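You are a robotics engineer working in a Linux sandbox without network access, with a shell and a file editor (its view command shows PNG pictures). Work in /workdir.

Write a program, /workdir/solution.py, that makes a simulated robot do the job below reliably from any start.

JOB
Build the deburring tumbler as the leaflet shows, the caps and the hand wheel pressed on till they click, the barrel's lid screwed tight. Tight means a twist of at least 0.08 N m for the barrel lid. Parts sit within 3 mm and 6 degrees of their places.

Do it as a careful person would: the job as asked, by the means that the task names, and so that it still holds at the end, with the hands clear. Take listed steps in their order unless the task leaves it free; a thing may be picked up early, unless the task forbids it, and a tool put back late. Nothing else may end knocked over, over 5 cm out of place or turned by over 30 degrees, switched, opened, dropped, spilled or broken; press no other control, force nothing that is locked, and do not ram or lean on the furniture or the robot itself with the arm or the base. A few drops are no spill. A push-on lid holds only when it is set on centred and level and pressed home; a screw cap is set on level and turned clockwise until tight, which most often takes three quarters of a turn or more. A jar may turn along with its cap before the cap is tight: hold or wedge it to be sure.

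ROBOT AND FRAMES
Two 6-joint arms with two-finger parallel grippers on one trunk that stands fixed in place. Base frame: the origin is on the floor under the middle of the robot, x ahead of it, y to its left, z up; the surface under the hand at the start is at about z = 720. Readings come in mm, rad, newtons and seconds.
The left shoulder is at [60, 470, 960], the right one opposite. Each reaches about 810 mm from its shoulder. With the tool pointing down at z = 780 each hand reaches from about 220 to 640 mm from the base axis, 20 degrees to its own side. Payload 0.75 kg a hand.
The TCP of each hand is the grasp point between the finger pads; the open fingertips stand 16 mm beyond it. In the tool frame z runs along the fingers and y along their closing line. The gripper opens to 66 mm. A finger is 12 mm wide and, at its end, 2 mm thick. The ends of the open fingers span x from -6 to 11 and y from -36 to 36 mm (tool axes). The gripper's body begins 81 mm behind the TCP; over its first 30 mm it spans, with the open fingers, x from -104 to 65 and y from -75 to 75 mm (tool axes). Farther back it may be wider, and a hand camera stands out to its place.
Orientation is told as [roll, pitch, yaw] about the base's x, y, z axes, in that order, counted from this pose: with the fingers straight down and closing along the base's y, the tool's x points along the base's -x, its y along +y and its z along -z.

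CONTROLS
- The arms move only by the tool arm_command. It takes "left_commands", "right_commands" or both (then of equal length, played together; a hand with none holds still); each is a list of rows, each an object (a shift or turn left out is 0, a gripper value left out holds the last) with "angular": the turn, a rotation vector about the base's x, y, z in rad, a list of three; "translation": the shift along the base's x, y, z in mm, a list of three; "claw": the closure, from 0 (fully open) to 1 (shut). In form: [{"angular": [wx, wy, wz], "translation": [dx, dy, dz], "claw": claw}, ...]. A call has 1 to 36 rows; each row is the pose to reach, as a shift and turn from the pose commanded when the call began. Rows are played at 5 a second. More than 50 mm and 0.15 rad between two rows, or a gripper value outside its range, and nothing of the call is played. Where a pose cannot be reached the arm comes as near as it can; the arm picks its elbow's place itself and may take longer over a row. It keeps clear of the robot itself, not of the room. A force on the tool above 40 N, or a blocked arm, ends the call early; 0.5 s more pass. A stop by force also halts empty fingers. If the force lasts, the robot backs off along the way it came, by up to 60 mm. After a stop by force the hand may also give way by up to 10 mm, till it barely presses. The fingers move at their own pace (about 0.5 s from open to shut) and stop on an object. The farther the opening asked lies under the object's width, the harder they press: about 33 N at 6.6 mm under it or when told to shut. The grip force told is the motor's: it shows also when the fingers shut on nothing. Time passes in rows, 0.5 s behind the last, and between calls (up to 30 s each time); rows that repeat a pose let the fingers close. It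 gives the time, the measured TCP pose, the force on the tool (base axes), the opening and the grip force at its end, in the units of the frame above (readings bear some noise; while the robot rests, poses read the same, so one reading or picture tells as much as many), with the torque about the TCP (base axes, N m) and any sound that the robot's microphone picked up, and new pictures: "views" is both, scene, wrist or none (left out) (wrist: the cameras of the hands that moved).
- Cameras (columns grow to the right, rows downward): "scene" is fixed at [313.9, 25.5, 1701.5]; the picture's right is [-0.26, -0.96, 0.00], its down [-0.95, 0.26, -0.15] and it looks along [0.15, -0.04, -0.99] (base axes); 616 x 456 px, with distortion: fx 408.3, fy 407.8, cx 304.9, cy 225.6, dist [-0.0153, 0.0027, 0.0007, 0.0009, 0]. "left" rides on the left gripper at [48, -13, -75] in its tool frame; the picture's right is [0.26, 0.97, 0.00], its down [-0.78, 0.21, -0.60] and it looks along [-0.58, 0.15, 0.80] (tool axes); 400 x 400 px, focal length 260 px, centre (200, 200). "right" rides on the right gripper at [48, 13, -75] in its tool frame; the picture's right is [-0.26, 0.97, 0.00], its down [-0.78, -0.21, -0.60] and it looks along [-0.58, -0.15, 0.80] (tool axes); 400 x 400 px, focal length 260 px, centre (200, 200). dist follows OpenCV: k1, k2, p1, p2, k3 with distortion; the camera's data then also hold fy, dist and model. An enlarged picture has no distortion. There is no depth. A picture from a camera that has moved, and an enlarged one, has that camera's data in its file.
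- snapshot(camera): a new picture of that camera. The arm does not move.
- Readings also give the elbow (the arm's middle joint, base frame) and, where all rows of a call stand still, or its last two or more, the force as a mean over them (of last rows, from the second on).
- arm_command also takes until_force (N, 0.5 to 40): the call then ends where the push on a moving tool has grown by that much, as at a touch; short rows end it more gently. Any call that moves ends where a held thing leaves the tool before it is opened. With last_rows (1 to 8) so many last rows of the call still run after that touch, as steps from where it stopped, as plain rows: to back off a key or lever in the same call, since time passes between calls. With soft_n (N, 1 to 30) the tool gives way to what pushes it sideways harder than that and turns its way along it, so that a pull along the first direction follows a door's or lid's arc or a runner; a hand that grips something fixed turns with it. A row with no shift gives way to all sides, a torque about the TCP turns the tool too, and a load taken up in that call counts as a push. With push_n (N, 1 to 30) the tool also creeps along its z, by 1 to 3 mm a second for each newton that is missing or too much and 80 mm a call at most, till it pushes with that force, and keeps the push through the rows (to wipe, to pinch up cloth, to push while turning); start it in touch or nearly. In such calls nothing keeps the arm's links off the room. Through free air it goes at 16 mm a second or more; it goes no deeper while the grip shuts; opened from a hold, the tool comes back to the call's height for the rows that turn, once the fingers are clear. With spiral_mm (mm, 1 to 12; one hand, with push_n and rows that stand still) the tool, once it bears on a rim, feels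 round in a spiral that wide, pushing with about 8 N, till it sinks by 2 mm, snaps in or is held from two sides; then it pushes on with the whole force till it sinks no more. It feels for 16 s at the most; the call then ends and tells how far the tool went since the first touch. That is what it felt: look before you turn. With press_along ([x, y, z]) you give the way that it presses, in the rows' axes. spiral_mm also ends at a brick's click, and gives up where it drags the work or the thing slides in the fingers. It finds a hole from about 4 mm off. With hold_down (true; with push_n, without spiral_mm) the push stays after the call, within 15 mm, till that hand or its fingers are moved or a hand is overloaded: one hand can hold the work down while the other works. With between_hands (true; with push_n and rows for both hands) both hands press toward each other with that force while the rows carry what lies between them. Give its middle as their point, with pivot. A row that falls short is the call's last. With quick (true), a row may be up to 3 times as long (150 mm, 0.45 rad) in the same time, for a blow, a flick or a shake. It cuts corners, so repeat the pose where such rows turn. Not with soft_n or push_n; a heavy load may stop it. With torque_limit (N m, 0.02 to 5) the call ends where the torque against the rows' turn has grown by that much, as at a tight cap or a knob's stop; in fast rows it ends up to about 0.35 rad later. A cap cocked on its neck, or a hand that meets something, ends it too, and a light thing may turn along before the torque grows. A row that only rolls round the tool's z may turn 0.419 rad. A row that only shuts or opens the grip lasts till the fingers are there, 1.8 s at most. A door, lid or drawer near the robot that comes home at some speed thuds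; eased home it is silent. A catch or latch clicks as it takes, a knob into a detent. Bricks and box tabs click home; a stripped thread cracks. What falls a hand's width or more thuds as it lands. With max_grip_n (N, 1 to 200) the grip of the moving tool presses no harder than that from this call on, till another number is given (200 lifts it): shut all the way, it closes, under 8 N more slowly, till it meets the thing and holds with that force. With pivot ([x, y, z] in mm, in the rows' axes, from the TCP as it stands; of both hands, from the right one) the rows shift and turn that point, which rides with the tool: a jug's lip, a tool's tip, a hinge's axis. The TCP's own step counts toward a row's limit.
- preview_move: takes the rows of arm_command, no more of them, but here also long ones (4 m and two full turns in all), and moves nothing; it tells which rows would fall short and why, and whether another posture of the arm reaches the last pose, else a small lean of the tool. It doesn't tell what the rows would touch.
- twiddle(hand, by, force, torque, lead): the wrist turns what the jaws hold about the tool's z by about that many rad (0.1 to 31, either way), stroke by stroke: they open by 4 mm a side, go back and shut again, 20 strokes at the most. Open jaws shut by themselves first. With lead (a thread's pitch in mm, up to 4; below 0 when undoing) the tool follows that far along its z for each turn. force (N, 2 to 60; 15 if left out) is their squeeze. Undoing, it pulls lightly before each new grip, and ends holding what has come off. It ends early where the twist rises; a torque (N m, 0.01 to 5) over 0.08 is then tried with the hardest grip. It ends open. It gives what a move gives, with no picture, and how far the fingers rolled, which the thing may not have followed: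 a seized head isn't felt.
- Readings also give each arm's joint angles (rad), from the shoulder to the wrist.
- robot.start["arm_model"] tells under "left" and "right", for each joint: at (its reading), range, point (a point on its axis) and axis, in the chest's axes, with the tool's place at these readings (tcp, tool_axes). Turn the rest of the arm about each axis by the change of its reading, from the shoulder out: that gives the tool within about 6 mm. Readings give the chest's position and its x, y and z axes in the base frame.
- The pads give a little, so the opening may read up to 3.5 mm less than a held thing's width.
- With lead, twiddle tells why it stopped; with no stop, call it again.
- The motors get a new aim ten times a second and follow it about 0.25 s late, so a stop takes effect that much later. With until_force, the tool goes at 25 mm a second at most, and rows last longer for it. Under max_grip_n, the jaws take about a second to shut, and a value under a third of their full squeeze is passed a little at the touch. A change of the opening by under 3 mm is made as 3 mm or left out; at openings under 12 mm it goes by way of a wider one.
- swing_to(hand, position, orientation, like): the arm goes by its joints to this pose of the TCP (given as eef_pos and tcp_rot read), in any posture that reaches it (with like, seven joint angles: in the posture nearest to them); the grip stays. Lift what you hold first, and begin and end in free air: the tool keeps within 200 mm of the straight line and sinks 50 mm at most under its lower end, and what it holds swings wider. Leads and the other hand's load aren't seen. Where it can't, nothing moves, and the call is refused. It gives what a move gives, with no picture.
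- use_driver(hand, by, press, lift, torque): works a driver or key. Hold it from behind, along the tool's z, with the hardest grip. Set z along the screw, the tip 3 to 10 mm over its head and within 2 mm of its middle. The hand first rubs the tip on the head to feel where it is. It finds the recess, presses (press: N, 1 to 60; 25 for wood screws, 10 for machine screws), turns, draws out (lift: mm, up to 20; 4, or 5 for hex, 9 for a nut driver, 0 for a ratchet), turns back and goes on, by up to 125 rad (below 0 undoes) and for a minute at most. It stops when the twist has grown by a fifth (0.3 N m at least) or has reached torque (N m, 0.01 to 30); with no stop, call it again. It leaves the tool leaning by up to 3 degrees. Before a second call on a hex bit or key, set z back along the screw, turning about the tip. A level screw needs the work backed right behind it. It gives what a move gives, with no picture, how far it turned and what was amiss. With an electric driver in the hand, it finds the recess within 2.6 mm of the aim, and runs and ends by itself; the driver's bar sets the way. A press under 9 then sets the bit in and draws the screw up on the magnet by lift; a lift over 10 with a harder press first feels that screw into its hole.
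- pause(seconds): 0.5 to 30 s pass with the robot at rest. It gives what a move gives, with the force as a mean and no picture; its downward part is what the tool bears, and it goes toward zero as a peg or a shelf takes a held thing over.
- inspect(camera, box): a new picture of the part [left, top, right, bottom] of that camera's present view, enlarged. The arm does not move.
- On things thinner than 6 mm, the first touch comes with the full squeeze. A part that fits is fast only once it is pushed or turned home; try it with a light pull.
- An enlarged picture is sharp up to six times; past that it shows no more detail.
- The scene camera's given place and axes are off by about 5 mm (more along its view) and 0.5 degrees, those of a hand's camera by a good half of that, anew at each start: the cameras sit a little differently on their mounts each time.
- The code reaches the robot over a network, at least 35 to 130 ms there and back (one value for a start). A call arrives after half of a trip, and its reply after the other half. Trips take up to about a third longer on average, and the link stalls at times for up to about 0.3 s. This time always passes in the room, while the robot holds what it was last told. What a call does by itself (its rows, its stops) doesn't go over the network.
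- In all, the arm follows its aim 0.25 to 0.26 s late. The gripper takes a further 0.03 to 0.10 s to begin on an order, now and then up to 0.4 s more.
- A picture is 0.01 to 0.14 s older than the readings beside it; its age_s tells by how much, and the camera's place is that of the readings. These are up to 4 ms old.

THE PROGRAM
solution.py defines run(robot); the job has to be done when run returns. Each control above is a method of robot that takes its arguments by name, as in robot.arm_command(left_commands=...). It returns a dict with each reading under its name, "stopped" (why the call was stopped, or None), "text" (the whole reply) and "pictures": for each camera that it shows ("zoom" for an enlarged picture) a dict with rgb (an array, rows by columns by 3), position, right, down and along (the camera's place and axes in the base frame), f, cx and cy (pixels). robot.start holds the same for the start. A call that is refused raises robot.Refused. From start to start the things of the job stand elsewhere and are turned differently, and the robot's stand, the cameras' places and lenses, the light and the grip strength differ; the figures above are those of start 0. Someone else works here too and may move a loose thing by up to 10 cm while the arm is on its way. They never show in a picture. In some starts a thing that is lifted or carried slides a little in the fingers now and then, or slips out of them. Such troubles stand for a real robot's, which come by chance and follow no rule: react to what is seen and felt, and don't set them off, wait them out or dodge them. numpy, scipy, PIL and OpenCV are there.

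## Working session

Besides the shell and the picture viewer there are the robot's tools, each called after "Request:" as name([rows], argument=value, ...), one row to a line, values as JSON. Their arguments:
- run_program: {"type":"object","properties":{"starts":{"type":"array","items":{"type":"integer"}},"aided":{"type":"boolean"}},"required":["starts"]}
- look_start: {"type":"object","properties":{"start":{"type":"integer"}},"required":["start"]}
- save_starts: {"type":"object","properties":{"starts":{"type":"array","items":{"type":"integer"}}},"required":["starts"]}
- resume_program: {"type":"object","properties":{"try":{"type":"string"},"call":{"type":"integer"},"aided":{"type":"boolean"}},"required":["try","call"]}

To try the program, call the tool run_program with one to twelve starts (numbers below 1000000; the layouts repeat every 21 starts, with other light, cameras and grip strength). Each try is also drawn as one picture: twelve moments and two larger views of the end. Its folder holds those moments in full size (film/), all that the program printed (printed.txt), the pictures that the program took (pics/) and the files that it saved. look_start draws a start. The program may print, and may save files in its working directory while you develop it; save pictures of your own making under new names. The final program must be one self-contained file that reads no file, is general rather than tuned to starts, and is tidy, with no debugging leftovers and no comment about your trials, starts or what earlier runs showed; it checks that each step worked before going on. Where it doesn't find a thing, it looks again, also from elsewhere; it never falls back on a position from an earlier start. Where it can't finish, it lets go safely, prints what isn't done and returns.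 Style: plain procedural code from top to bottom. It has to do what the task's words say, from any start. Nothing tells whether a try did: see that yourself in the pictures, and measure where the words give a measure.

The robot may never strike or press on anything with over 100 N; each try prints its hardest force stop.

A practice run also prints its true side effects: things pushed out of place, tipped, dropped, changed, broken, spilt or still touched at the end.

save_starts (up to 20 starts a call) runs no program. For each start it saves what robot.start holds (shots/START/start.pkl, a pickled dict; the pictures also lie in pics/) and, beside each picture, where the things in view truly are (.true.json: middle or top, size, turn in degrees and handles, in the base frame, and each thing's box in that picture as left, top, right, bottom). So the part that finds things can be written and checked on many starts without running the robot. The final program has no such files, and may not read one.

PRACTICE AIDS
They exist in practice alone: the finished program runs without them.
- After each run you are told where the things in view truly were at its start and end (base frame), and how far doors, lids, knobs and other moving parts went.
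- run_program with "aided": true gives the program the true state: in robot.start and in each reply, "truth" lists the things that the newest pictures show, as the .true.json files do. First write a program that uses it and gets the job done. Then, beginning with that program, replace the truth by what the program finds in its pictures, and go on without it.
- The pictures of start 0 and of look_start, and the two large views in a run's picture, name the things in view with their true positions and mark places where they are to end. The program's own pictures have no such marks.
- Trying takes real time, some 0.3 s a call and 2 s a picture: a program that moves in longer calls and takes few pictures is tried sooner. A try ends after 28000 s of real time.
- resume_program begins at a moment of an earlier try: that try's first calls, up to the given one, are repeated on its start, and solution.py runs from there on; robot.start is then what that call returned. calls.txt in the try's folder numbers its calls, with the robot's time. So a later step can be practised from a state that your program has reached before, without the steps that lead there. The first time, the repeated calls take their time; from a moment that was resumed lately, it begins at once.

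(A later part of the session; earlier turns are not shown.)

```bash
cd /workdir; cat src/a_math.py src/b_shapes.py src/c_vision.py
```

```text
"""Builds the deburring tumbler in the order of its leaflet.

Lengths are in mm and angles in rad.  A pose is a 4 x 4 matrix in the robot's base frame.
"""
from functools import lru_cache
from types import SimpleNamespace

import cv2
import numpy as np
from scipy.optimize import least_squares
from scipy.spatial import ConvexHull
from scipy.spatial.transform import Rotation

S = SimpleNamespace()
HANDS = ("left", "right")
X, Y, Z = np.eye(3)
DEG = np.pi / 180


class Trouble(Exception):
    """A step did not work out."""


# ---------------------------------------------------------------- poses

def turn(vector):
    return cv2.Rodrigues(np.array(vector, float))[0]


def turn_vector(matrix):
    return Rotation.from_matrix(matrix).as_rotvec()


def pose(position=(0, 0, 0), rotation=np.eye(3)):
    result = np.eye(4)
    result[:3, :3] = rotation
    result[:3, 3] = position
    return result


def inverse(a):
    return pose(-a[:3, :3].T @ a[:3, 3], a[:3, :3].T)


def apply(a, points):
    return np.asarray(points, float) @ a[:3, :3].T + a[:3, 3]


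def unit(vector):
    return vector / (np.linalg.norm(vector, axis=-1, keepdims=True) + 1e-12)


def norm(vector):
    return float(np.linalg.norm(vector))


def wrap(angle, period=2 * np.pi):
    return (angle + period / 2) % period - period / 2


def angle_between(a, b):
    return float(np.arccos(np.clip(unit(a) @ unit(b), -1, 1)))


def turn_onto(a, b):
    """The smallest rotation that takes direction a to direction b."""
    return turn(unit(np.cross(a, b)) * angle_between(a, b))


def heading(vector):
    return float(np.arctan2(vector[1], vector[0]))


def nudged(a, step):
    """Pose a, shifted and turned about its own origin; the step is in base axes."""
    return pose(a[:3, 3] + step[:3], turn(step[3:]) @ a[:3, :3])


def difference(a, b):
    """The step that takes pose b to pose a."""
    return np.r_[a[:3, 3] - b[:3, 3], turn_vector(a[:3, :3] @ b[:3, :3].T)]


def shifted(a, shift):
    return pose(a[:3, 3] + shift, a[:3, :3])

# ---------------------------------------------------------------- shapes
# A shape has points on its edges (position, tangent, the normals of both faces, weight), round
# walls about its z axis, and convex solids that hide what lies behind them.

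STEP = 1.5


def line(a, b, first, second, weight=1.0, trim=0.8):
    a, b = np.array(a, float), np.array(b, float)
    length = norm(b - a)
    along = np.linspace(trim, length - trim, max(2, int((length - 2 * trim) / STEP) + 1))
    rest = np.r_[unit(b - a), first, second, weight]
    return np.c_[a + along[:, None] * unit(b - a), np.tile(rest, (len(along), 1))]


def rectangle(centre, half_x, half_y, face, outward=1, weight=1.0, trim=0.8):
    corners = np.array(centre) + np.array([[-1, -1, 0], [1, -1, 0], [1, 1, 0], [-1, 1, 0]]) * [half_x, half_y, 0]
    return np.vstack([line(corners[i], corners[(i + 1) % 4], face, outward * side, weight, trim)
                      for i, side in enumerate((-Y, X, Y, -X))])


def uprights(half_x, half_y, low, high, weight=1.0):
    return np.vstack([line([a * half_x, b * half_y, low], [a * half_x, b * half_y, high], a * X, b * Y, weight)
                      for a in (-1, 1) for b in (-1, 1)])


def circle(radius, height, first, second, weight=1.0):
    """The faces' normals are given as (outward, upward)."""
    angles = np.linspace(0, 2 * np.pi, int(2 * np.pi * radius / STEP), endpoint=False)
    out = np.c_[np.cos(angles), np.sin(angles), 0 * angles]
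    return np.c_[out * radius + height * Z, np.cross(Z, out), unit(out * first[0] + Z * first[1]),
                 unit(out * second[0] + Z * second[1]), weight + 0 * angles]


def corners(low, high):
    return np.array([[x, y, z] for x in (low[0], high[0]) for y in (low[1], high[1]) for z in (low[2], high[2])], float)


def drum(radius, low, high):
    angles = np.arange(16) * np.pi / 8
    return np.array([[radius * np.cos(a), radius * np.sin(a), z] for a in angles for z in (low, high)])


def make_shape(edges, bodies, tubes=(), tint=None, crease=0.7, rough=0.13):
    solids = [np.unique(np.round(ConvexHull(body).equations, 6), axis=0) for body in bodies]
    points = np.vstack(bodies)
    middle = (points.min(0) + points.max(0)) / 2
    return SimpleNamespace(edges=np.vstack(edges) if edges else np.zeros((0, 13)), solids=solids, bodies=bodies,
                           tubes=tubes, tint=tint, crease=crease, rough=rough, middle=middle,
                           radius=np.linalg.norm(points - middle, axis=1).max())


def disc(radius, low, high, weight=1.0):
    """Both rims of a round body."""
    return np.vstack([circle(radius, low, (1, 0), (0, -1), weight), circle(radius, high, (1, 0), (0, 1), weight)])


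def block_shape(slot=4.6, floor=33.5):
    edges = [uprights(7.95, 11.95, 0, 46), rectangle([0, 0, 0], 7.95, 11.95, -Z)]
    for side in (-1, 1):
        edges.append(rectangle([0, side * (11.95 + slot) / 2, 45.95], 7.95, (11.95 - slot) / 2, Z))
        edges += [line([end * 7.95, side * slot, floor + slot], [end * 7.95, side * slot, 46], end * X, -side * Y, 0.6)
                  for end in (-1, 1)]
    return make_shape(edges, [corners([-8, -12, 0], [8, 12, floor]), corners([-8, -12, 0], [8, -slot, 46]),
                              corners([-8, slot, 0], [8, 12, 46])], tint="pale", crease=0.5)


def cap_shape(length=10.85, width=14.85, leg=12.25, lip=6.4):
    edges = [rectangle([0, 0, 11.9], length, width, Z), uprights(length, width, 0, 11.9, 0.7)]
    for side in (-1, 1):
        edges += [line([-length, side * width, 0], [length, side * width, 0], side * Y, -Z),
                  line([side * length, -leg, lip], [side * length, leg, lip], side * X, -Z, 0.6)]
        edges += [line([end * length, side * leg, 0], [end * length, side * leg, lip], end * X, -side * Y, 0.6)
                  for end in (-1, 1)]
    return make_shape(edges, [corners([-11, -15, lip], [11, 15, 12]), corners([-11, -15, 0], [11, -leg, 12]),
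                              corners([-11, leg, 0], [11, 15, 12])], tint="orange")


def roller_shape(end):
    """The axis is z, from the short end to the end given."""
    parts = [(9, -46, 46), (12.5, -49, -46), (12.5, 46, 49), (5, -63.3, 63.3), (4, -81, end)]
    edges = [disc(12.5, -49, -46), disc(12.5, 46, 49), disc(5, -63.3, 63.3), disc(4, -81, end, 2.5)]
    tubes = [(9, -46, 46, 0.5), (5, -63.3, -49, 0.4), (5, 49, 63.3, 0.4), (4, -81, -63.3, 0.4), (4, 63.3, end, 0.4)]
    return make_shape(edges, [drum(*part) for part in parts], tubes)


def barrel_shape(wall=82.0, shoulder=85.0, flat=25.0, neck=13.0, top=96.6):
    edges = [circle(28, 0.5, (1, 0), (0, -1)), circle(28, wall, (1, 0), (0.7, 0.7)),
             circle(flat, shoulder, (0.7, 0.7), (0, 1), 0.6), circle(neck, top, (1, 0), (0, 1))]
    return make_shape(edges, [np.vstack([drum(28, 0, wall), drum(flat, 0, shoulder)]), drum(neck, shoulder, top)],
                      [(28, 1, wall, 1.0), (neck, shoulder, top, 1.0)], "yellow", 0.5)


def wheel_shape(rim=19.4, hub=8.0, under=6.0):
    return make_shape([disc(rim, under, 17.9), circle(hub, 0, (1, 0), (0, -1))], [drum(20, under, 18), drum(hub, 0, under)],
                      [(rim, under, 18, 1.0), (hub, 0, under, 1.0)], "black", 0.3, 0.4)


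def lid_shape(rim=16.45, top=13.9):
    return make_shape([disc(rim, 0, top)], [drum(16.5, 0, 14)], [(rim, 0, top, 1.0)], "black", 0.4)


def pan_shape(length=51.3, width=28.4, top=19.4):
    edges = [rectangle([0, 0, top], length, width, Z, trim=4), rectangle([0, 0, 0.5], length, width, -Z, weight=0.3, trim=4)]
    return make_shape(edges, [corners([-length, -width, 0], [length, width, top])], crease=0.1)


@lru_cache(maxsize=None)
def finger_shape(width):
    """Both fingers in the tool's frame."""
    edges, bodies = [], []
    for side in (-1, 1):
        spots = np.array([[-1.3, 0, 16], [9.17, 0.31, 16], [-24.3, 6.22, -50], [17.81, 21.99, -30], [9.17, 0, 16],
                          [-1.3, 0.5, 16], [-12, 22, -30], [32, 6, -46], [20, 26, -50], [-14, 26, -50]])
        spots[:, 1] = side * (spots[:, 1] + width / 2 + 0.14)
        bodies.append(spots)
        edges += [line(spots[0], spots[4], -side * Y, Z), line(spots[0], spots[2], -side * Y, -X),
                  line(spots[1], spots[3], X, side * Y)]
    return make_shape(edges, bodies)


HAND = make_shape([], [corners([-22, -60, -73], [24, 60, -50]), corners([-24, -76, -97], [26, 76, -73]),
                       corners([-106, -26, -137], [-24, 26, -95]), corners([47, -22, -93], [66, 22, -71]),
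                       corners([-32, -30, -220], [28, 30, -97])])
SOCKETS = [(-72.0, 21.0), (-72.0, -21.0), (72.0, 21.0), (72.0, -21.0)]
BASE = make_shape(
    [rectangle([0, 0, 20], 87.9, 55.9, Z), rectangle([0, 0, 0], 88, 56, -Z, weight=0.3), uprights(87.9, 55.9, 0, 20),
     rectangle([0, 0, 20], 52.7, 29.7, Z, -1, trim=4)]
    + [rectangle([x, y, 20], 8.55, 12.55, Z, -1, trim=1.5) for x, y in SOCKETS],
    [corners([-88, -56, 0], [88, 56, 20])], tint="blue")
REST = make_shape([], [corners([x - 5, -45, 0], [x + 5, 45, 22]) for x in (-57, 57)] + [corners([-62, -45, 0], [62, 45, 3])])
TRUNK = make_shape([], [corners([-150, -560, -400], [177, 560, -130])])
LEAFLET = make_shape([], [np.array([[x, y, z] for x in (-210, 210) for y, z in ((0, 0), (150, 265), (193, 0))], float)])
SHAPES = {"base": BASE, "pan": pan_shape(), "block": block_shape(), "drive": roller_shape(103),
          "idle": roller_shape(81), "cap": cap_shape(), "wheel": wheel_shape(), "barrel": barrel_shape(),
          "lid": lid_shape()}
# ---------------------------------------------------------------- pictures

WOOD = np.array([1.26, 1.0, 0.69])
BLURS = (1.0, 2.0, 4.0)


def make_view(picture, camera):
    """A picture with the pose of its camera; the colour cast is taken out."""
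    image = picture["rgb"].astype(np.float32)
    focal, centre = float(picture["f"]), np.array([picture["cx"], picture["cy"]], float)
    if picture.get("dist") is not None:
        lens = np.array([[focal, 0, centre[0]], [0, picture.get("fy", focal), centre[1]], [0, 0, 1]])
        plain = np.array([[focal, 0, centre[0]], [0, focal, centre[1]], [0, 0, 1]])
        image = cv2.undistort(image, lens, np.array(picture["dist"], float), None, plain)
    axes = Rotation.from_matrix(np.c_[picture["right"], picture["down"], picture["along"]]).as_matrix()
    return SimpleNamespace(image=image * S.balance[camera], focal=focal, centre=centre, camera=camera, maps={},
                           place=pose(picture["position"], axes))


def project(view, points):
    local = apply(inverse(view.place), points)
    return local[..., :2] / np.maximum(local[..., 2:], 1.0) * view.focal + view.centre


def rays(view, pixels):
    pixels = np.asarray(pixels, float)
    local = np.concatenate([(pixels - view.centre) / view.focal, np.ones(pixels.shape[:-1] + (1,))], -1)
    return local @ view.place[:3, :3].T


def on_level(view, pixels, height):
    along = rays(view, pixels)
    return view.place[:3, 3] + along * (height - view.place[2, 3]) / along[..., 2:]


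def in_frame(view, pixels, margin=4):
    size = np.array(view.image.shape[1::-1])
    return np.all((pixels > margin) & (pixels < size - 1 - margin), axis=-1)


def lookup(image, pixels):
    grid = pixels.reshape(pixels.shape[0], -1, 2).astype(np.float32)
    values = cv2.remap(image, grid, None, cv2.INTER_LINEAR, borderMode=cv2.BORDER_CONSTANT)
    return values.reshape(pixels.shape[:-1] + image.shape[2:])


def ramp(value, low, high):
    return np.clip((value - low) / (high - low), 0, 1)


def likeness(view, tint):
    """How much each pixel has the colour of a part, or of the table, from 0 to 1."""
    if tint not in view.maps:
        r, g, b = cv2.split(cv2.GaussianBlur(view.image, (0, 0), 1.0) + 4)
        warm, reddish, yellowish = (r - b) / (r + b), (r - g) / (r + g), (g - b) / (g + b)
        neutral = ramp(warm, 0.23, 0.15) * ramp(warm, -0.2, -0.1) * ramp(reddish, -0.1, -0.05)
        if tint == "blue":
            result = ramp(warm, -0.08, -0.2)
        elif tint == "orange":
            result = ramp(reddish, 0.17, 0.26) * ramp(yellowish, 0.12, 0.22)
        elif tint == "red":
            result = ramp(reddish, 0.16, 0.26) * ramp(yellowish, 0.2, 0.1)
        elif tint == "yellow":
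            result = ramp(yellowish, 0.3, 0.42) * ramp(reddish, 0.19, 0.14)
        elif tint == "black":
            result = neutral * ramp(np.maximum(r, g) / np.percentile(r, 80), 0.62, 0.42)
        elif tint == "pale":
            result = neutral * ramp(g / np.percentile(g, 70), 0.35, 0.6)
        elif tint == "grey":
            result = neutral
        else:
            result = ramp(abs(yellowish - 0.2), 0.13, 0.09) * ramp(abs(reddish - 0.13), 0.1, 0.07)
        view.maps[tint] = result.astype(np.float32)
    return view.maps[tint]


def edge_map(view, blur):
    """Strength and direction of the edges at one scale, as a vector of twice the edge's angle."""
    if blur not in view.maps:
        smooth = cv2.GaussianBlur(view.image, (0, 0), blur)
        level = cv2.GaussianBlur(view.image.mean(2), (0, 0), 3 + blur) + 25
        gx = cv2.Sobel(smooth, cv2.CV_32F, 1, 0) / level[..., None] * (blur + 0.6) / 8
        gy = cv2.Sobel(smooth, cv2.CV_32F, 0, 1) / level[..., None] * (blur + 0.6) / 8
        xx, xy, yy = (gx * gx).sum(2), (gx * gy).sum(2), (gy * gy).sum(2)
        total = xx + yy
        scale = 1 / (np.sqrt(total) + 1e-6) / (np.sqrt(total) + 0.12)
        view.maps[blur] = np.dstack([(xx - yy) * scale, 2 * xy * scale]).astype(np.float32)
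    return view.maps[blur]


# ---------------------------------------------------------------- matching a shape to a picture

def hidden(eye, points, blockers, margin):
    """Which points lie behind one of the (shape, pose) pairs."""
    result = np.zeros(len(points), bool)
    for shape, place in blockers:
        back = inverse(place)
        start, ends = apply(back, eye), apply(back, points)
        for planes in shape.solids:
            a = planes[:, :3] @ start + planes[:, 3] - margin
            b = ends @ planes[:, :3].T + planes[:, 3] - margin
            cut = a / np.where(abs(a - b) < 1e-9, 1e-9, a - b)
            enter = np.where((a > 0) & (b <= 0), cut, 0).max(1)
            leave = np.where((a <= 0) & (b > 0), cut, 1).min(1)
            result |= (enter < leave) & ~((a > 0) & (b > 0)).any(1)
    return result


def visible_edges(view, shape, place, blockers, margin=4):
    """Points on the edges in sight: position, tangent, way into the part (base axes) and weight."""
    eye = apply(inverse(place), view.place[:3, 3])
    rows = [shape.edges]
    for radius, low, high, weight in shape.tubes:
        spread = np.arccos(min(1.0, radius / max(np.hypot(eye[0], eye[1]), 1e-6)))
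        for side in (-1, 1):
            angle = heading(eye) + side * spread
            out = np.array([np.cos(angle), np.sin(angle), 0])
            rows.append(line(out * radius + low * Z, out * radius + high * Z, unit(eye), out, weight))
    rows = np.vstack(rows)
    to_eye = unit(eye - rows[:, :3])
    first, second = (rows[:, 6:9] * to_eye).sum(1), (rows[:, 9:12] * to_eye).sum(1)
    inward = -np.where((first < second)[:, None], rows[:, 6:9], rows[:, 9:12])
    weight = rows[:, 12] * np.where(np.minimum(first, second) > 0.05, shape.crease, 1.0)
    weight = weight * np.linalg.norm(np.cross(rows[:, 3:6], to_eye), axis=1)
    points = apply(place, rows[:, :3])
    keep = (np.maximum(first, second) > 0.08) & (weight > 0.05) & in_frame(view, project(view, points), margin)
    keep &= (points - view.place[:3, 3]) @ view.place[:3, 2] > 20
    keep[keep] = ~hidden(view.place[:3, 3], points[keep], [(shape, place)], -0.35)
    keep[keep] = ~hidden(view.place[:3, 3], points[keep], blockers, 0.6)
    rotation = place[:3, :3].T
    return points[keep], rows[keep, 3:6] @ rotation, inward[keep] @ rotation, weight[keep]


def edge_geometry(view, points, tangents, inward, pivot):
    """Pixels, outward normals, pixels per mm, and how the pixels move with a step about the pivot."""
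    local = apply(inverse(view.place), points)
    scale = view.focal / local[:, 2]
    axes = view.place[:3, :3].T
    slope = (axes[None, :2] - (local[:, :2] / local[:, 2:])[:, :, None] * axes[2]) * scale[:, None, None]
    normals = unit(np.einsum("nij,nj->ni", slope, tangents))[:, ::-1] * [1, -1]
    normals *= np.where(np.einsum("ni,nij,nj->n", normals, slope, inward) > 0, -1, 1)[:, None]
    motion = np.concatenate([slope, np.cross((points - pivot)[:, None], slope)], axis=2)
    return local[:, :2] * scale[:, None] + view.centre, normals, scale, motion


def search(view, shape, place, covariance, blockers):
    """The likeliest step of the shape, from many trial steps drawn from its uncertainty."""
    points, tangents, inward, weight = visible_edges(view, shape, place, blockers, margin=-10)
    if len(points) < 8:
        return np.zeros(6)
    some = slice(None, None, len(points) // 140 + 1)
    pixels, normals, _, motion = edge_geometry(view, points[some], tangents[some], inward[some], place[:3, 3])
    weight = weight[some] / weight[some].sum()
    values, vectors = np.linalg.eigh(covariance)
    root = vectors * np.sqrt(np.maximum(values, 0))
    _, spread, ways = np.linalg.svd(np.einsum("ni,nij->nj", normals, motion) @ root * np.sqrt(weight)[:, None],
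                                    full_matrices=False)
    if spread[0] < 0.7:
        return np.zeros(6)
    root = root @ ways.T
    motion = (motion @ root).reshape(-1, 6).T
    doubled = np.c_[normals[:, 0] ** 2 - normals[:, 1] ** 2, 2 * normals[:, 0] * normals[:, 1]]
    random = np.random.default_rng(0)
    trials = random.normal(size=(int(np.clip(60 * spread[0] ** 1.5, 300, 4000)), 6)) * 1.25
    trials[0] = 0
    levels = [blur for blur in BLURS[::-1] if blur < max(spread[0] / 1.5, 1.5)]
    for blur, jitter in [(b, j) for b in levels for j in (1.2, 0.6)] + [(BLURS[0], 0)]:
        moved = pixels + (trials @ motion).reshape(len(trials), -1, 2)
        fit = np.maximum((lookup(edge_map(view, blur), moved) * doubled).sum(2), 0)
        if shape.tint:
            fit = (fit + 0.15) * (0.35 + 0.65 * lookup(likeness(view, shape.tint), moved - normals * (1.5 + blur)))
        score = fit @ weight - 0.006 * (trials ** 2).sum(1)
        best = trials[np.argsort(-score)[:25]]
        reach = np.minimum(jitter * blur / np.maximum(spread, 1e-6), 0.6)
        trials = np.vstack([best, np.repeat(best, 24, axis=0) + random.normal(size=(600, 6)) * reach * 0.7])
    return root @ best[0]


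def match(view, shape, place, covariance, blockers=()):
    """Fits a shape's edges.  Gives the step from place, the evidence as a matrix, and the share of edges found."""
    step = search(view, shape, place, covariance, blockers)
    prior = np.linalg.inv(covariance)
    smooth = cv2.GaussianBlur(view.image, (0, 0), 0.7)
    evidence, share, length = np.zeros((6, 6)), 0.0, 0.0
    for window in (2.0, 1.5, 1.2, 1.0):
        now = nudged(place, step)
        points, tangents, inward, weight = visible_edges(view, shape, now, blockers)
        if len(points) < 8:
            return np.zeros(6), np.zeros((6, 6)), 0.0, 0.0
        pixels, normals, scale, motion = edge_geometry(view, points, tangents, inward, now[:3, 3])
        motion = np.einsum("ni,nij->nj", normals, motion)
        offsets = np.arange(-8, 8.1, 0.5)
        across = pixels[:, None] + normals[:, None] * offsets[:, None]
        sideways = (normals[:, ::-1] * [1, -1])[:, None]
        profile = sum(lookup(smooth, across + sideways * k) for k in (-2, -1, 0, 1, 2)) / 5
        slope = np.linalg.norm(profile[:, 2:] - profile[:, :-2], axis=2)
        slope *= in_frame(view, across, 1)[:, 2:] & in_frame(view, across, 1)[:, :-2]
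        slope /= profile[:, 12:21].mean((1, 2))[:, None] + 25
        slope = np.maximum(slope - np.percentile(slope, 30, axis=1)[:, None], 0)
        offsets = offsets[1:-1]
        width = window * np.hypot(0.9, 1.7 * shape.rough * scale)[:, None]
        peak = (slope * np.exp(-0.5 * (offsets / width) ** 2)).argmax(1)
        found = offsets[peak]
        for _ in range(3):
            near = slope ** 2 * np.exp(-0.5 * ((offsets - found[:, None]) / 1.3) ** 2) + 1e-12
            found = (near * offsets).sum(1) / near.sum(1)
        strength = slope[np.arange(len(peak)), peak]
        sure = strength ** 2 / (strength ** 2 + 0.025 ** 2)
        noise = np.hypot(0.35, shape.rough * scale)
        change = np.zeros(6)
        for _ in range(4):
            miss = (found - motion @ change) / noise
            trust = weight * sure / (1 + (miss / (1.2 * window)) ** 2) ** 2 / noise ** 2 * STEP / 12
            evidence = motion.T @ (motion * trust[:, None])
            change = np.linalg.solve(evidence + prior, motion.T @ (trust * found) - prior @ step)
        step = difference(nudged(now, change), place)
        share = float((weight * sure * (abs(miss) < 2.5)).sum() / weight.sum())
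        length = float(weight.sum() * STEP)
    return step, evidence, share, length
```

```bash
cd /workdir; cat src/d_arms.py src/e_world.py src/f_motion.py
```

```text
# ---------------------------------------------------------------- the arms' geometry

JOINTS = [0, 1, 3, 4, 5, 6]
FLIP = np.diag([-1.0, 1.0, -1.0])


def chain(arm, joints):
    """The tool's pose, and each joint's axis and a point on it."""
    motion, axes, points = np.eye(4), np.empty((6, 3)), np.empty((6, 3))
    for i in range(6):
        axes[i], points[i] = motion[:3, :3] @ arm.axes[i], apply(motion, arm.points[i])
        rotation = turn(arm.axes[i] * joints[i])
        motion = motion @ pose(arm.points[i] - rotation @ arm.points[i], rotation)
    return motion @ arm.tool, axes, points


def forward(arm, joints):
    return chain(arm, joints)[0]


def jacobian(arm, joints, pivot=None):
    tool, axes, points = chain(arm, joints)
    return np.vstack([np.cross(axes, (tool[:3, 3] if pivot is None else pivot) - points).T, axes.T])


def make_arm(model, chest):
    at = np.array(model["at"])[JOINTS]
    axes = Rotation.from_matrix(np.array(model["tool_axes"]).T).as_matrix()
    arm = SimpleNamespace(axes=unit(np.array(model["axis"])[JOINTS]) @ chest[:3, :3].T,
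                          points=apply(chest, np.array(model["point"])[JOINTS]), tool=chest @ pose(model["tcp"], axes),
                          limits=np.array(model["range"])[JOINTS], joints=at, offsets=np.zeros(6),
                          aim=at, wish=at, bias=np.zeros(6), in_step=False)
    arm.tool, arm.axes, arm.points = chain(arm, -at)
    arm.shoulder = arm.points[1]
    arm.upper, arm.lower = arm.points[2] - arm.points[1], arm.points[4] - arm.points[2]
    arm.wrist = apply(inverse(arm.tool), arm.points[4])
    return arm


def refine(arm, target, joints, roll=None):
    """The joints near the given ones that bring the tool to the target.

    Where the wrist is nearly straight, the forearm stays near the given roll and the tool's axes give way.
    """
    weights = np.array([1, 1, 1, 30, 30, 30])
    keep = np.diag([0, 0, 0, 0 if roll is None else 3.0, 0, 0])
    for _ in range(12):
        slope = jacobian(arm, joints) * weights[:, None]
        miss = difference(target, forward(arm, joints)) * weights
        step = np.linalg.solve(slope.T @ slope + keep + 0.1 * np.eye(6), slope.T @ miss + keep @ ((roll or 0) - joints))
        joints = joints + step * min(1.0, 0.4 / (abs(step).max() + 1e-9))
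        if abs(step).max() < 2e-5:
            break
    return joints


def posture(arm, target, near, reach, margin):
    """Joints that bring the tool to the target with the elbow up, or None."""
    way = apply(target, arm.wrist) - arm.shoulder
    span, flat, upper, lower = norm(way), norm(way[:2]), norm(arm.upper), norm(arm.lower)
    if not 200 < span < min(reach, upper + lower):
        return None
    rise = np.arctan2(way[2], flat) + np.arccos((upper ** 2 + span ** 2 - lower ** 2) / (2 * upper * span))
    fall = np.arctan2(way[2] - upper * np.sin(rise), flat - upper * np.cos(rise))
    ahead = np.cross(arm.axes[1], Z)
    second = np.arctan2(arm.upper[2], arm.upper @ ahead) - rise
    third = wrap(np.arctan2(arm.lower[2], arm.lower @ ahead) - fall - second)
    joints = np.array([wrap(heading(way) - heading(ahead)) * arm.axes[0, 2], second, third, 0, 0, 0])
    tool, axes, _ = chain(arm, joints)
    frame = np.c_[axes[3], axes[4], np.cross(axes[3], axes[4])]
    m = frame.T @ target[:3, :3] @ tool[:3, :3].T @ frame
    roll, bend, spin = np.arctan2(m[1, 0], -m[2, 0]), np.arccos(np.clip(m[0, 0], -1, 1)), np.arctan2(m[0, 1], m[0, 2])
    if abs(wrap(roll - near[3])) > np.pi / 2:
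        roll, bend, spin = wrap(roll + np.pi), -bend, wrap(spin + np.pi)
    joints[3:] = roll, bend, spin
    if np.any(joints - arm.offsets < arm.limits[:, 0] + margin) or np.any(joints - arm.offsets > arm.limits[:, 1] - margin):
        return None
    return joints


def aimed(azimuth, tilt, spin=0.0):
    """The tool's axes: fingers down, swung outward by tilt, facing along azimuth, spun about the fingers."""
    return turn(Z * azimuth) @ turn(-Y * tilt) @ FLIP @ turn(Z * spin)


def bearing(hand, point):
    return heading(point - S.arms[hand].shoulder)

# ---------------------------------------------------------------- what is where
# Each thing has a pose relative to its parent: the table, the base, or a hand.  One Kalman filter holds
# the errors of all these poses (in each thing's own axes) and the offsets of the arms' joints.

def spread(shift, angle):
    return np.r_[np.broadcast_to(shift, 3), np.broadcast_to(angle, 3) * DEG]


def new_slot(sigma):
    start = len(S.covariance)
    S.covariance = np.pad(S.covariance, (0, 6))
    S.covariance[start:, start:] = np.diag(np.square(sigma))
    return slice(start, start + 6)


def settle(name, parent, local, sigma, shape=None):
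    """Takes a thing to be at this pose in its parent, whatever was known before."""
    if name not in S.things:
        S.things[name] = SimpleNamespace(slot=new_slot(sigma), shape=shape)
    thing = S.things[name]
    thing.parent, thing.local = parent, local
    S.covariance[thing.slot], S.covariance[:, thing.slot] = 0, 0
    loosen(name, sigma)


def loosen(name, sigma):
    slot = S.things[name].slot
    S.covariance[slot, slot] += np.diag(np.square(sigma))


def place(name):
    if name is None:
        return np.eye(4)
    if name in HANDS:
        return forward(S.arms[name], S.arms[name].joints + S.arms[name].offsets) @ S.things[name].local
    return place(S.things[name].parent) @ S.things[name].local


def middle(name):
    return apply(place(name), S.things[name].shape.middle)


def lever(frame, pivot):
    """Takes a step in a frame's own axes to a step about the pivot, in base axes."""
    rotation = frame[:3, :3]
    return np.block([[rotation, np.cross(rotation.T, pivot - frame[:3, 3]).T], [np.zeros((3, 3)), rotation]])


def sensitivity(name, pivot):
    """How a thing moves with each of the filter's unknowns."""
    result = np.zeros((6, len(S.covariance)))
    while name is not None:
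        result[:, S.things[name].slot] = lever(place(name), pivot)
        if name in HANDS:
            arm = S.arms[name]
            result[:, arm.slot] = jacobian(arm, arm.joints + arm.offsets, pivot)
        name = S.things[name].parent
    return result


def relative(name, other):
    pivot = place(name)[:3, 3]
    return sensitivity(name, pivot) - sensitivity(other, pivot)


def doubt(name, other):
    """The covariance of one thing's pose as seen from another."""
    slope = relative(name, other)
    return slope @ S.covariance @ slope.T


def learn(slope, evidence, pull):
    """Takes in a measurement of slope @ unknowns, given as an information matrix and vector."""
    cross = S.covariance @ slope.T
    gain = cross @ np.linalg.inv(np.eye(len(slope)) + evidence @ slope @ cross)
    change = gain @ pull
    S.covariance = S.covariance - gain @ evidence @ cross.T
    S.covariance = (S.covariance + S.covariance.T) / 2
    for thing in S.things.values():
        step = change[thing.slot]
        thing.local = thing.local @ pose(step[:3], turn(step[3:]))
    for arm in S.arms.values():
        arm.offsets = arm.offsets + change[arm.slot]


def rewrite(name, rows):
    """Makes a thing's errors the given combination of the present unknowns."""
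    change = np.eye(len(S.covariance))
    change[S.things[name].slot] = rows
    S.covariance = change @ S.covariance @ change.T


def adopt(name, parent):
    """From now on the thing moves with this parent."""
    now, thing = place(name), S.things[name]
    rewrite(name, np.linalg.solve(lever(now, now[:3, 3]), relative(name, parent)))
    thing.parent, thing.local = parent, inverse(place(parent)) @ now


def relabel(name, change):
    """Gives a thing other axes, as its symmetry allows."""
    thing = S.things[name]
    rows = np.zeros((6, len(S.covariance)))
    rows[:, thing.slot] = np.linalg.inv(lever(change, np.zeros(3)))
    rewrite(name, rows)
    thing.local = thing.local @ change


def take_readings(reply):
    S.sounds += [line for line in reply["text"].splitlines() if line.startswith("heard")]
    S.readings.update({key: value for key, value in reply.items() if key != "pictures"})
    for hand in HANDS:
        if hand + "_eef_pos" not in reply:
            continue
        arm, thing = S.arms[hand], S.things[hand]
        told = pose(reply[hand + "_eef_pos"], Rotation.from_euler("xyz", reply[hand + "_tcp_rot"]).as_matrix() @ FLIP)
        joints = np.array(reply[hand + "_joint angles"])[JOINTS]
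        joints = refine(arm, told, joints, joints[3])
        kept = np.exp(-norm(joints - arm.joints) / 0.6)
        arm.joints, arm.told = joints, told
        rewrite(hand, np.eye(len(S.covariance))[thing.slot] * kept)
        loosen(hand, FLEX * np.sqrt(1 - kept ** 2))
        thing.local = nudged(np.eye(4), difference(thing.local, np.eye(4)) * kept)
        if reply[hand + "_grip_width"] != arm.width:
            arm.width = reply[hand + "_grip_width"]
            S.things[hand + " fingers"].shape = finger_shape(arm.width)
    return reply


FLEX = spread(0.7, 0.25)


def set_up(robot):
    start = robot.start
    S.robot, S.readings, S.things, S.arms, S.covariance = robot, {}, {}, {}, np.zeros((0, 0))
    S.fitted, S.carried, S.calibrated, S.doubted, S.sounds, S.busy = {}, {}, set(), [], [], "right"
    S.balance = {camera: np.ones(3, np.float32) for camera in HANDS + ("scene",)}
    S.lenses = {camera: make_view(picture, camera) for camera, picture in start["pictures"].items()}
    chest = pose(start["chest position"], Rotation.from_matrix(np.array(start["chest axes"]).T).as_matrix())
    for hand in HANDS:
        arm = S.arms[hand] = make_arm(start["arm_model"][hand], chest)
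        arm.slot, arm.width = new_slot(np.array([1.2, 1.5, 1.5, 2.8, 2.8, 2.8]) * DEG), None
        settle(hand, None, np.eye(4), FLEX, HAND)
        settle(hand + " fingers", hand, np.eye(4), np.zeros(6))
    take_readings(start)
    for hand in HANDS:
        settle(hand + " camera", hand, inverse(S.arms[hand].told) @ S.lenses[hand].place, spread(3.0, 0.3))
    settle("trunk", None, chest, np.zeros(6), TRUNK)
    settle("scene camera", None, S.lenses["scene"].place, spread([5, 5, 10], 0.5))
    settle("table", None, pose([0, 0, TABLE]), spread([0, 0, 2], 0))
    settle("edge", "table", pose([0, -2000, 0]), np.zeros(6))


TABLE = 720.0


# ---------------------------------------------------------------- looking

def snapshot(camera):
    return make_view(take_readings(S.robot.snapshot(camera=camera))["pictures"][camera], camera)


def close_up(camera, points, border=8.0):
    """An enlarged picture that holds the points, with a border in mm."""
    lens = S.lenses[camera]
    lens.place = place(camera + " camera")
    pixels = project(lens, points)
    size = np.array(lens.image.shape[1::-1], float)
    extent = np.ptp(pixels, axis=0) + 2 * border * lens.focal / norm(np.mean(points, 0) - lens.place[:3, 3])
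    box = size * np.clip((extent / size).max(), 1 / 6, 1)
    low = np.clip((pixels.min(0) + pixels.max(0) - box) / 2, 0, size - box)
    reply = S.robot.inspect(camera=camera, box=[int(value) for value in np.r_[low, low + box]])
    return make_view(reply["pictures"]["zoom"], camera)


def in_the_way(view, name):
    """The other things that may hide part of this one."""
    eye, target, own = view.place[:3, 3], middle(name), S.things[name].shape.radius
    result = []
    for other, thing in S.things.items():
        if thing.shape and other not in (name, view.camera):
            along = np.clip((middle(other) - eye) @ unit(target - eye), 0, norm(target - eye))
            if norm(middle(other) - eye - along * unit(target - eye)) < own + thing.shape.radius:
                result.append((thing.shape, place(other)))
    return result


def observe(view, name, least=0.4, upsets=(np.zeros((6, 6)),)):
    """Fits a thing in a picture and learns from it.  Gives the share of its edges found, None if out of sight.

    The upsets are covariances of how the thing may have moved since it was last seen, the likeliest first.
    """
    view.place = place(view.camera + " camera")
    thing, now, slope = S.things[name], place(name), relative(name, view.camera + " camera")
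    ray = middle(name) - view.place[:3, 3]
    errors = np.c_[np.diag(spread(0.08, 0.06 + 3 / thing.shape.radius)), np.r_[ray * 0.12 / thing.shape.radius, 0, 0, 0]]
    errors = lever(pose(middle(name)), now[:3, 3]) @ errors
    floor, own, blockers = errors @ errors.T, lever(now, now[:3, 3]), in_the_way(view, name)
    fits = []
    for rank, upset in enumerate(upsets):
        prior = slope @ S.covariance @ slope.T + floor + own @ upset @ own.T
        step, evidence, share, length = match(view, thing.shape, now, prior, blockers)
        if length >= 15:
            fits.append((share - 0.06 * rank, share, step, evidence, prior, upset))
        elif rank == 0:
            return None
        if share > 0.88:
            break
    _, share, step, evidence, prior, upset = max(fits, key=lambda fit: fit[0])
    say("  fits", name, [round(fit[1], 2) for fit in fits]) if len(fits) > 1 else None
    if share >= least:
        S.covariance[thing.slot, thing.slot] += upset
        soften = np.linalg.inv(np.eye(6) + evidence @ floor)
        learn(slope, soften @ evidence, soften @ (evidence + np.linalg.inv(prior)) @ step)
    return share


def seen(view, name, least=0.45, upsets=(np.zeros((6, 6)),)):
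    return (observe(view, name, least, upsets) or 0) >= least


def stirred(name, sigma):
    """The covariance of a move of a thing about its middle, by this much in the robot's axes."""
    root = np.linalg.solve(lever(place(name), middle(name)), np.diag(sigma))
    return root @ root.T


def stir(name, sigma):
    S.covariance[S.things[name].slot, S.things[name].slot] += stirred(name, sigma)

# ---------------------------------------------------------------- moving
# A joint moves only when its aim leads it by its friction's worth, so each aim is set ahead by that much.

STIFFNESS = np.array([72.0, 195.0, 175.0, 40.0, 42.0, 20.0])


def slack(arm, joints):
    """The middle and the half width of the range of leads under which each joint stands still."""
    tool, axes, points = chain(arm, joints)
    wrist, tip = np.cross(axes, points[4] - points)[:, 2], np.cross(axes, tool[:3, 3] - points)[:, 2]
    sag = (wrist * [0, 23.0, 21.1, 0, 0, 0] + tip * [0, 17.6, 7.9, 43.7, 18.8, 0]) * 1e-6
    return sag, np.array([2.7, 2.75, 10.3, 2.2, 2.7, 1.9]) * 1e-3 + abs(sag) * [0, 0.57, -0.53, 0, 0, 0]


def at_rest(arm, joints):
    """The aim under which the joints stay, pressing on nothing."""
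    return joints + slack(arm, joints)[0]


def joints_for(hand, target, near=None):
    """The readings at which the hand truly is at the target."""
    arm = S.arms[hand]
    flange = target @ inverse(S.things[hand].local)
    near = (arm.joints if near is None else near) + arm.offsets
    joints = posture(arm, flange, near, 603.0, -0.02)
    if joints is None:
        raise Trouble(f"the {hand} arm cannot reach {np.round(target[:3, 3])}")
    return refine(arm, flange, joints, near[3]) - arm.offsets


def cut_short(hand, reply):
    return reply["stopped"] or (hand + " hand out of reach" in reply["text"] and "out of reach")


def command(aims, claw=None, **options):
    """Plays a list of joint aims for each hand that is given."""
    for hand, path in aims.items():
        start = forward(S.arms[hand], S.arms[hand].aim)
        steps = [difference(forward(S.arms[hand], joints), start) for joints in path]
        options[hand + "_commands"] = [dict(translation=step[:3].tolist(), angular=step[3:].tolist(),
                                            **({} if claw is None else {"claw": claw})) for step in steps]
    reply = take_readings(S.robot.arm_command(**options))
    for hand, path in aims.items():
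        arm = S.arms[hand]
        arm.aim = path[-1]
        if cut_short(hand, reply):
            arm.aim, arm.wish, arm.bias, arm.in_step = at_rest(arm, arm.joints), arm.joints, np.zeros(6), False
    return reply


def take_aim(hand):
    """Makes the commanded pose known again, in free air."""
    arm = S.arms[hand]
    if not arm.in_step:
        arm.aim = at_rest(arm, arm.joints)
        aim = forward(arm, arm.aim)
        take_readings(S.robot.swing_to(hand=hand, position=aim[:3, 3].tolist(), like=S.readings[hand + "_joint angles"],
                                       orientation=Rotation.from_matrix(aim[:3, :3] @ FLIP).as_euler("xyz").tolist()))
        arm.in_step = True


def lead(hand, path, start):
    """The aims under which the joints follow a path."""
    arm = S.arms[hand]
    centre, band = slack(arm, start)
    share, aims = np.clip((arm.aim - arm.bias - start - centre) / band, -1, 1), []
    for last, joints in zip([start, *path], path):
        centre, band = slack(arm, joints)
        share = np.clip(share + (joints - last) / 0.0012, -1, 1)
        aims.append(joints + centre + share * band)
    return aims


def paced(hand, path, pace):
    """Points along a joint path, one for each row, that start and stop gently."""
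    poses = [forward(S.arms[hand], joints) for joints in path]
    steps = np.array([difference(b, a) for a, b in zip(poses, poses[1:])])
    rows = np.r_[0, np.cumsum(np.max([np.linalg.norm(steps[:, :3], axis=1) / pace,
                                      np.linalg.norm(steps[:, 3:], axis=1) / min(0.1, pace / 150),
                                      abs(np.diff(path, axis=0)).max(1) / 0.15], axis=0) + 1e-6)]
    count = int(np.ceil(rows[-1])) + 2
    speed = np.minimum(1.0, np.minimum(np.arange(count) + 1, count - np.arange(count)) / 3)
    marks = np.cumsum(speed) / speed.sum() * rows[-1]
    return np.array([np.interp(marks, rows, column) for column in np.transpose(path)]).T


def follow(hand, path, pace=30.0, claw=None, bias=np.zeros(6)):
    """Moves along a joint path, at about pace mm a row.  The bias is a further lead, which makes a force."""
    arm = S.arms[hand]
    aims = lead(hand, paced(hand, path, pace), path[0])
    aims = aims + np.linspace(arm.bias, bias, min(len(aims), 3) + 1)[np.minimum(np.arange(len(aims)) + 1, 3)]
    arm.wish, arm.bias = path[-1], bias
    for part in np.array_split(aims, (len(aims) + 35) // 36):
        reason = cut_short(hand, command({hand: part}, claw))
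        if reason:
            raise Trouble(f"the {hand} arm did not get there: {reason}")


def straight(hand, start, targets):
    """A joint path that takes the tool along lines from one pose to the next."""
    path = [start]
    for target in targets:
        now = forward(S.arms[hand], path[-1] + S.arms[hand].offsets) @ S.things[hand].local
        step = difference(target, now)
        count = int(max(norm(step[:3]) / 20, norm(step[3:]) / 0.08)) + 1
        for share in np.arange(1, count + 1) / count:
            path.append(joints_for(hand, nudged(now, step * share), path[-1]))
    return path


def move(hand, target, pace=15.0, claw=None):
    follow(hand, straight(hand, S.arms[hand].joints, [target]), pace, claw)


def bias_for(arm, force, point):
    """The lead that makes the hand push with a force (N) at a point."""
    return jacobian(arm, arm.joints + arm.offsets, point)[:3].T @ force / 1000 / STIFFNESS


def press(hand, targets, force, point, pace=1.5):
    """Goes through poses while pushing."""
    follow(hand, straight(hand, S.arms[hand].wish, targets), pace, bias=bias_for(S.arms[hand], force, point))


def relax(hand):
    """Stops pressing, and stays."""
    arm = S.arms[hand]
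    rest = at_rest(arm, arm.joints)
    command({hand: np.linspace(arm.aim, rest, int(abs(rest - arm.aim).sum() / 0.06) + 3)[1:]})
    arm.wish, arm.bias = arm.joints, np.zeros(6)


def trim(hand, target, tolerance=(1.0, 1.0, 1.5), tries=5):
    """Corrects the hand's pose in small steps, each time moving only the joints that are off."""
    arm = S.arms[hand]
    extra = np.zeros(6)
    for _ in range(tries):
        miss = difference(target, place(hand))
        if np.all(abs(miss[:3]) < tolerance) and norm(miss[3:]) < 0.7 * DEG:
            return
        before, (centre, band) = arm.joints, slack(arm, arm.joints)
        slope = jacobian(arm, arm.joints) / np.r_[np.broadcast_to(tolerance, 3), [0.6 * DEG] * 3][:, None]
        wanted, chosen = miss / np.r_[np.broadcast_to(tolerance, 3), [0.6 * DEG] * 3], np.ones(6, bool)
        for _ in range(6):
            step = np.zeros(6)
            step[chosen] = np.linalg.solve(slope[:, chosen].T @ slope[:, chosen] + 400 * np.eye(chosen.sum()),
                                           slope[:, chosen].T @ wanted)
            least = np.where(chosen, abs(step), 1).argmin()
            if abs(step[least]) > 0.002 or chosen.sum() == 1:
                break
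            chosen[least] = False
        command({hand: [before + step + centre + np.sign(step) * (band + extra)]})
        arm.wish = arm.joints
        extra = np.where(chosen & (abs(arm.joints - before) < 0.3 * abs(step)), extra + 0.002, 0)


def set_claw(hand, width):
    command({hand: [S.arms[hand].aim]}, float(np.clip(1 - width / 66, 0, 1)))


def shut(hand, width, force=200):
    """Shuts the fingers on something that is about so wide."""
    command({hand: [S.arms[hand].aim]}, 1.0, max_grip_n=force)
    if S.arms[hand].width > width + 2.5:
        command({hand: [S.arms[hand].aim] * 4}, 1.0)
    if not width - 6 < S.arms[hand].width < width + 2.5:
        raise Trouble(f"the {hand} fingers stopped at {S.arms[hand].width} mm, not at about {width}")
```

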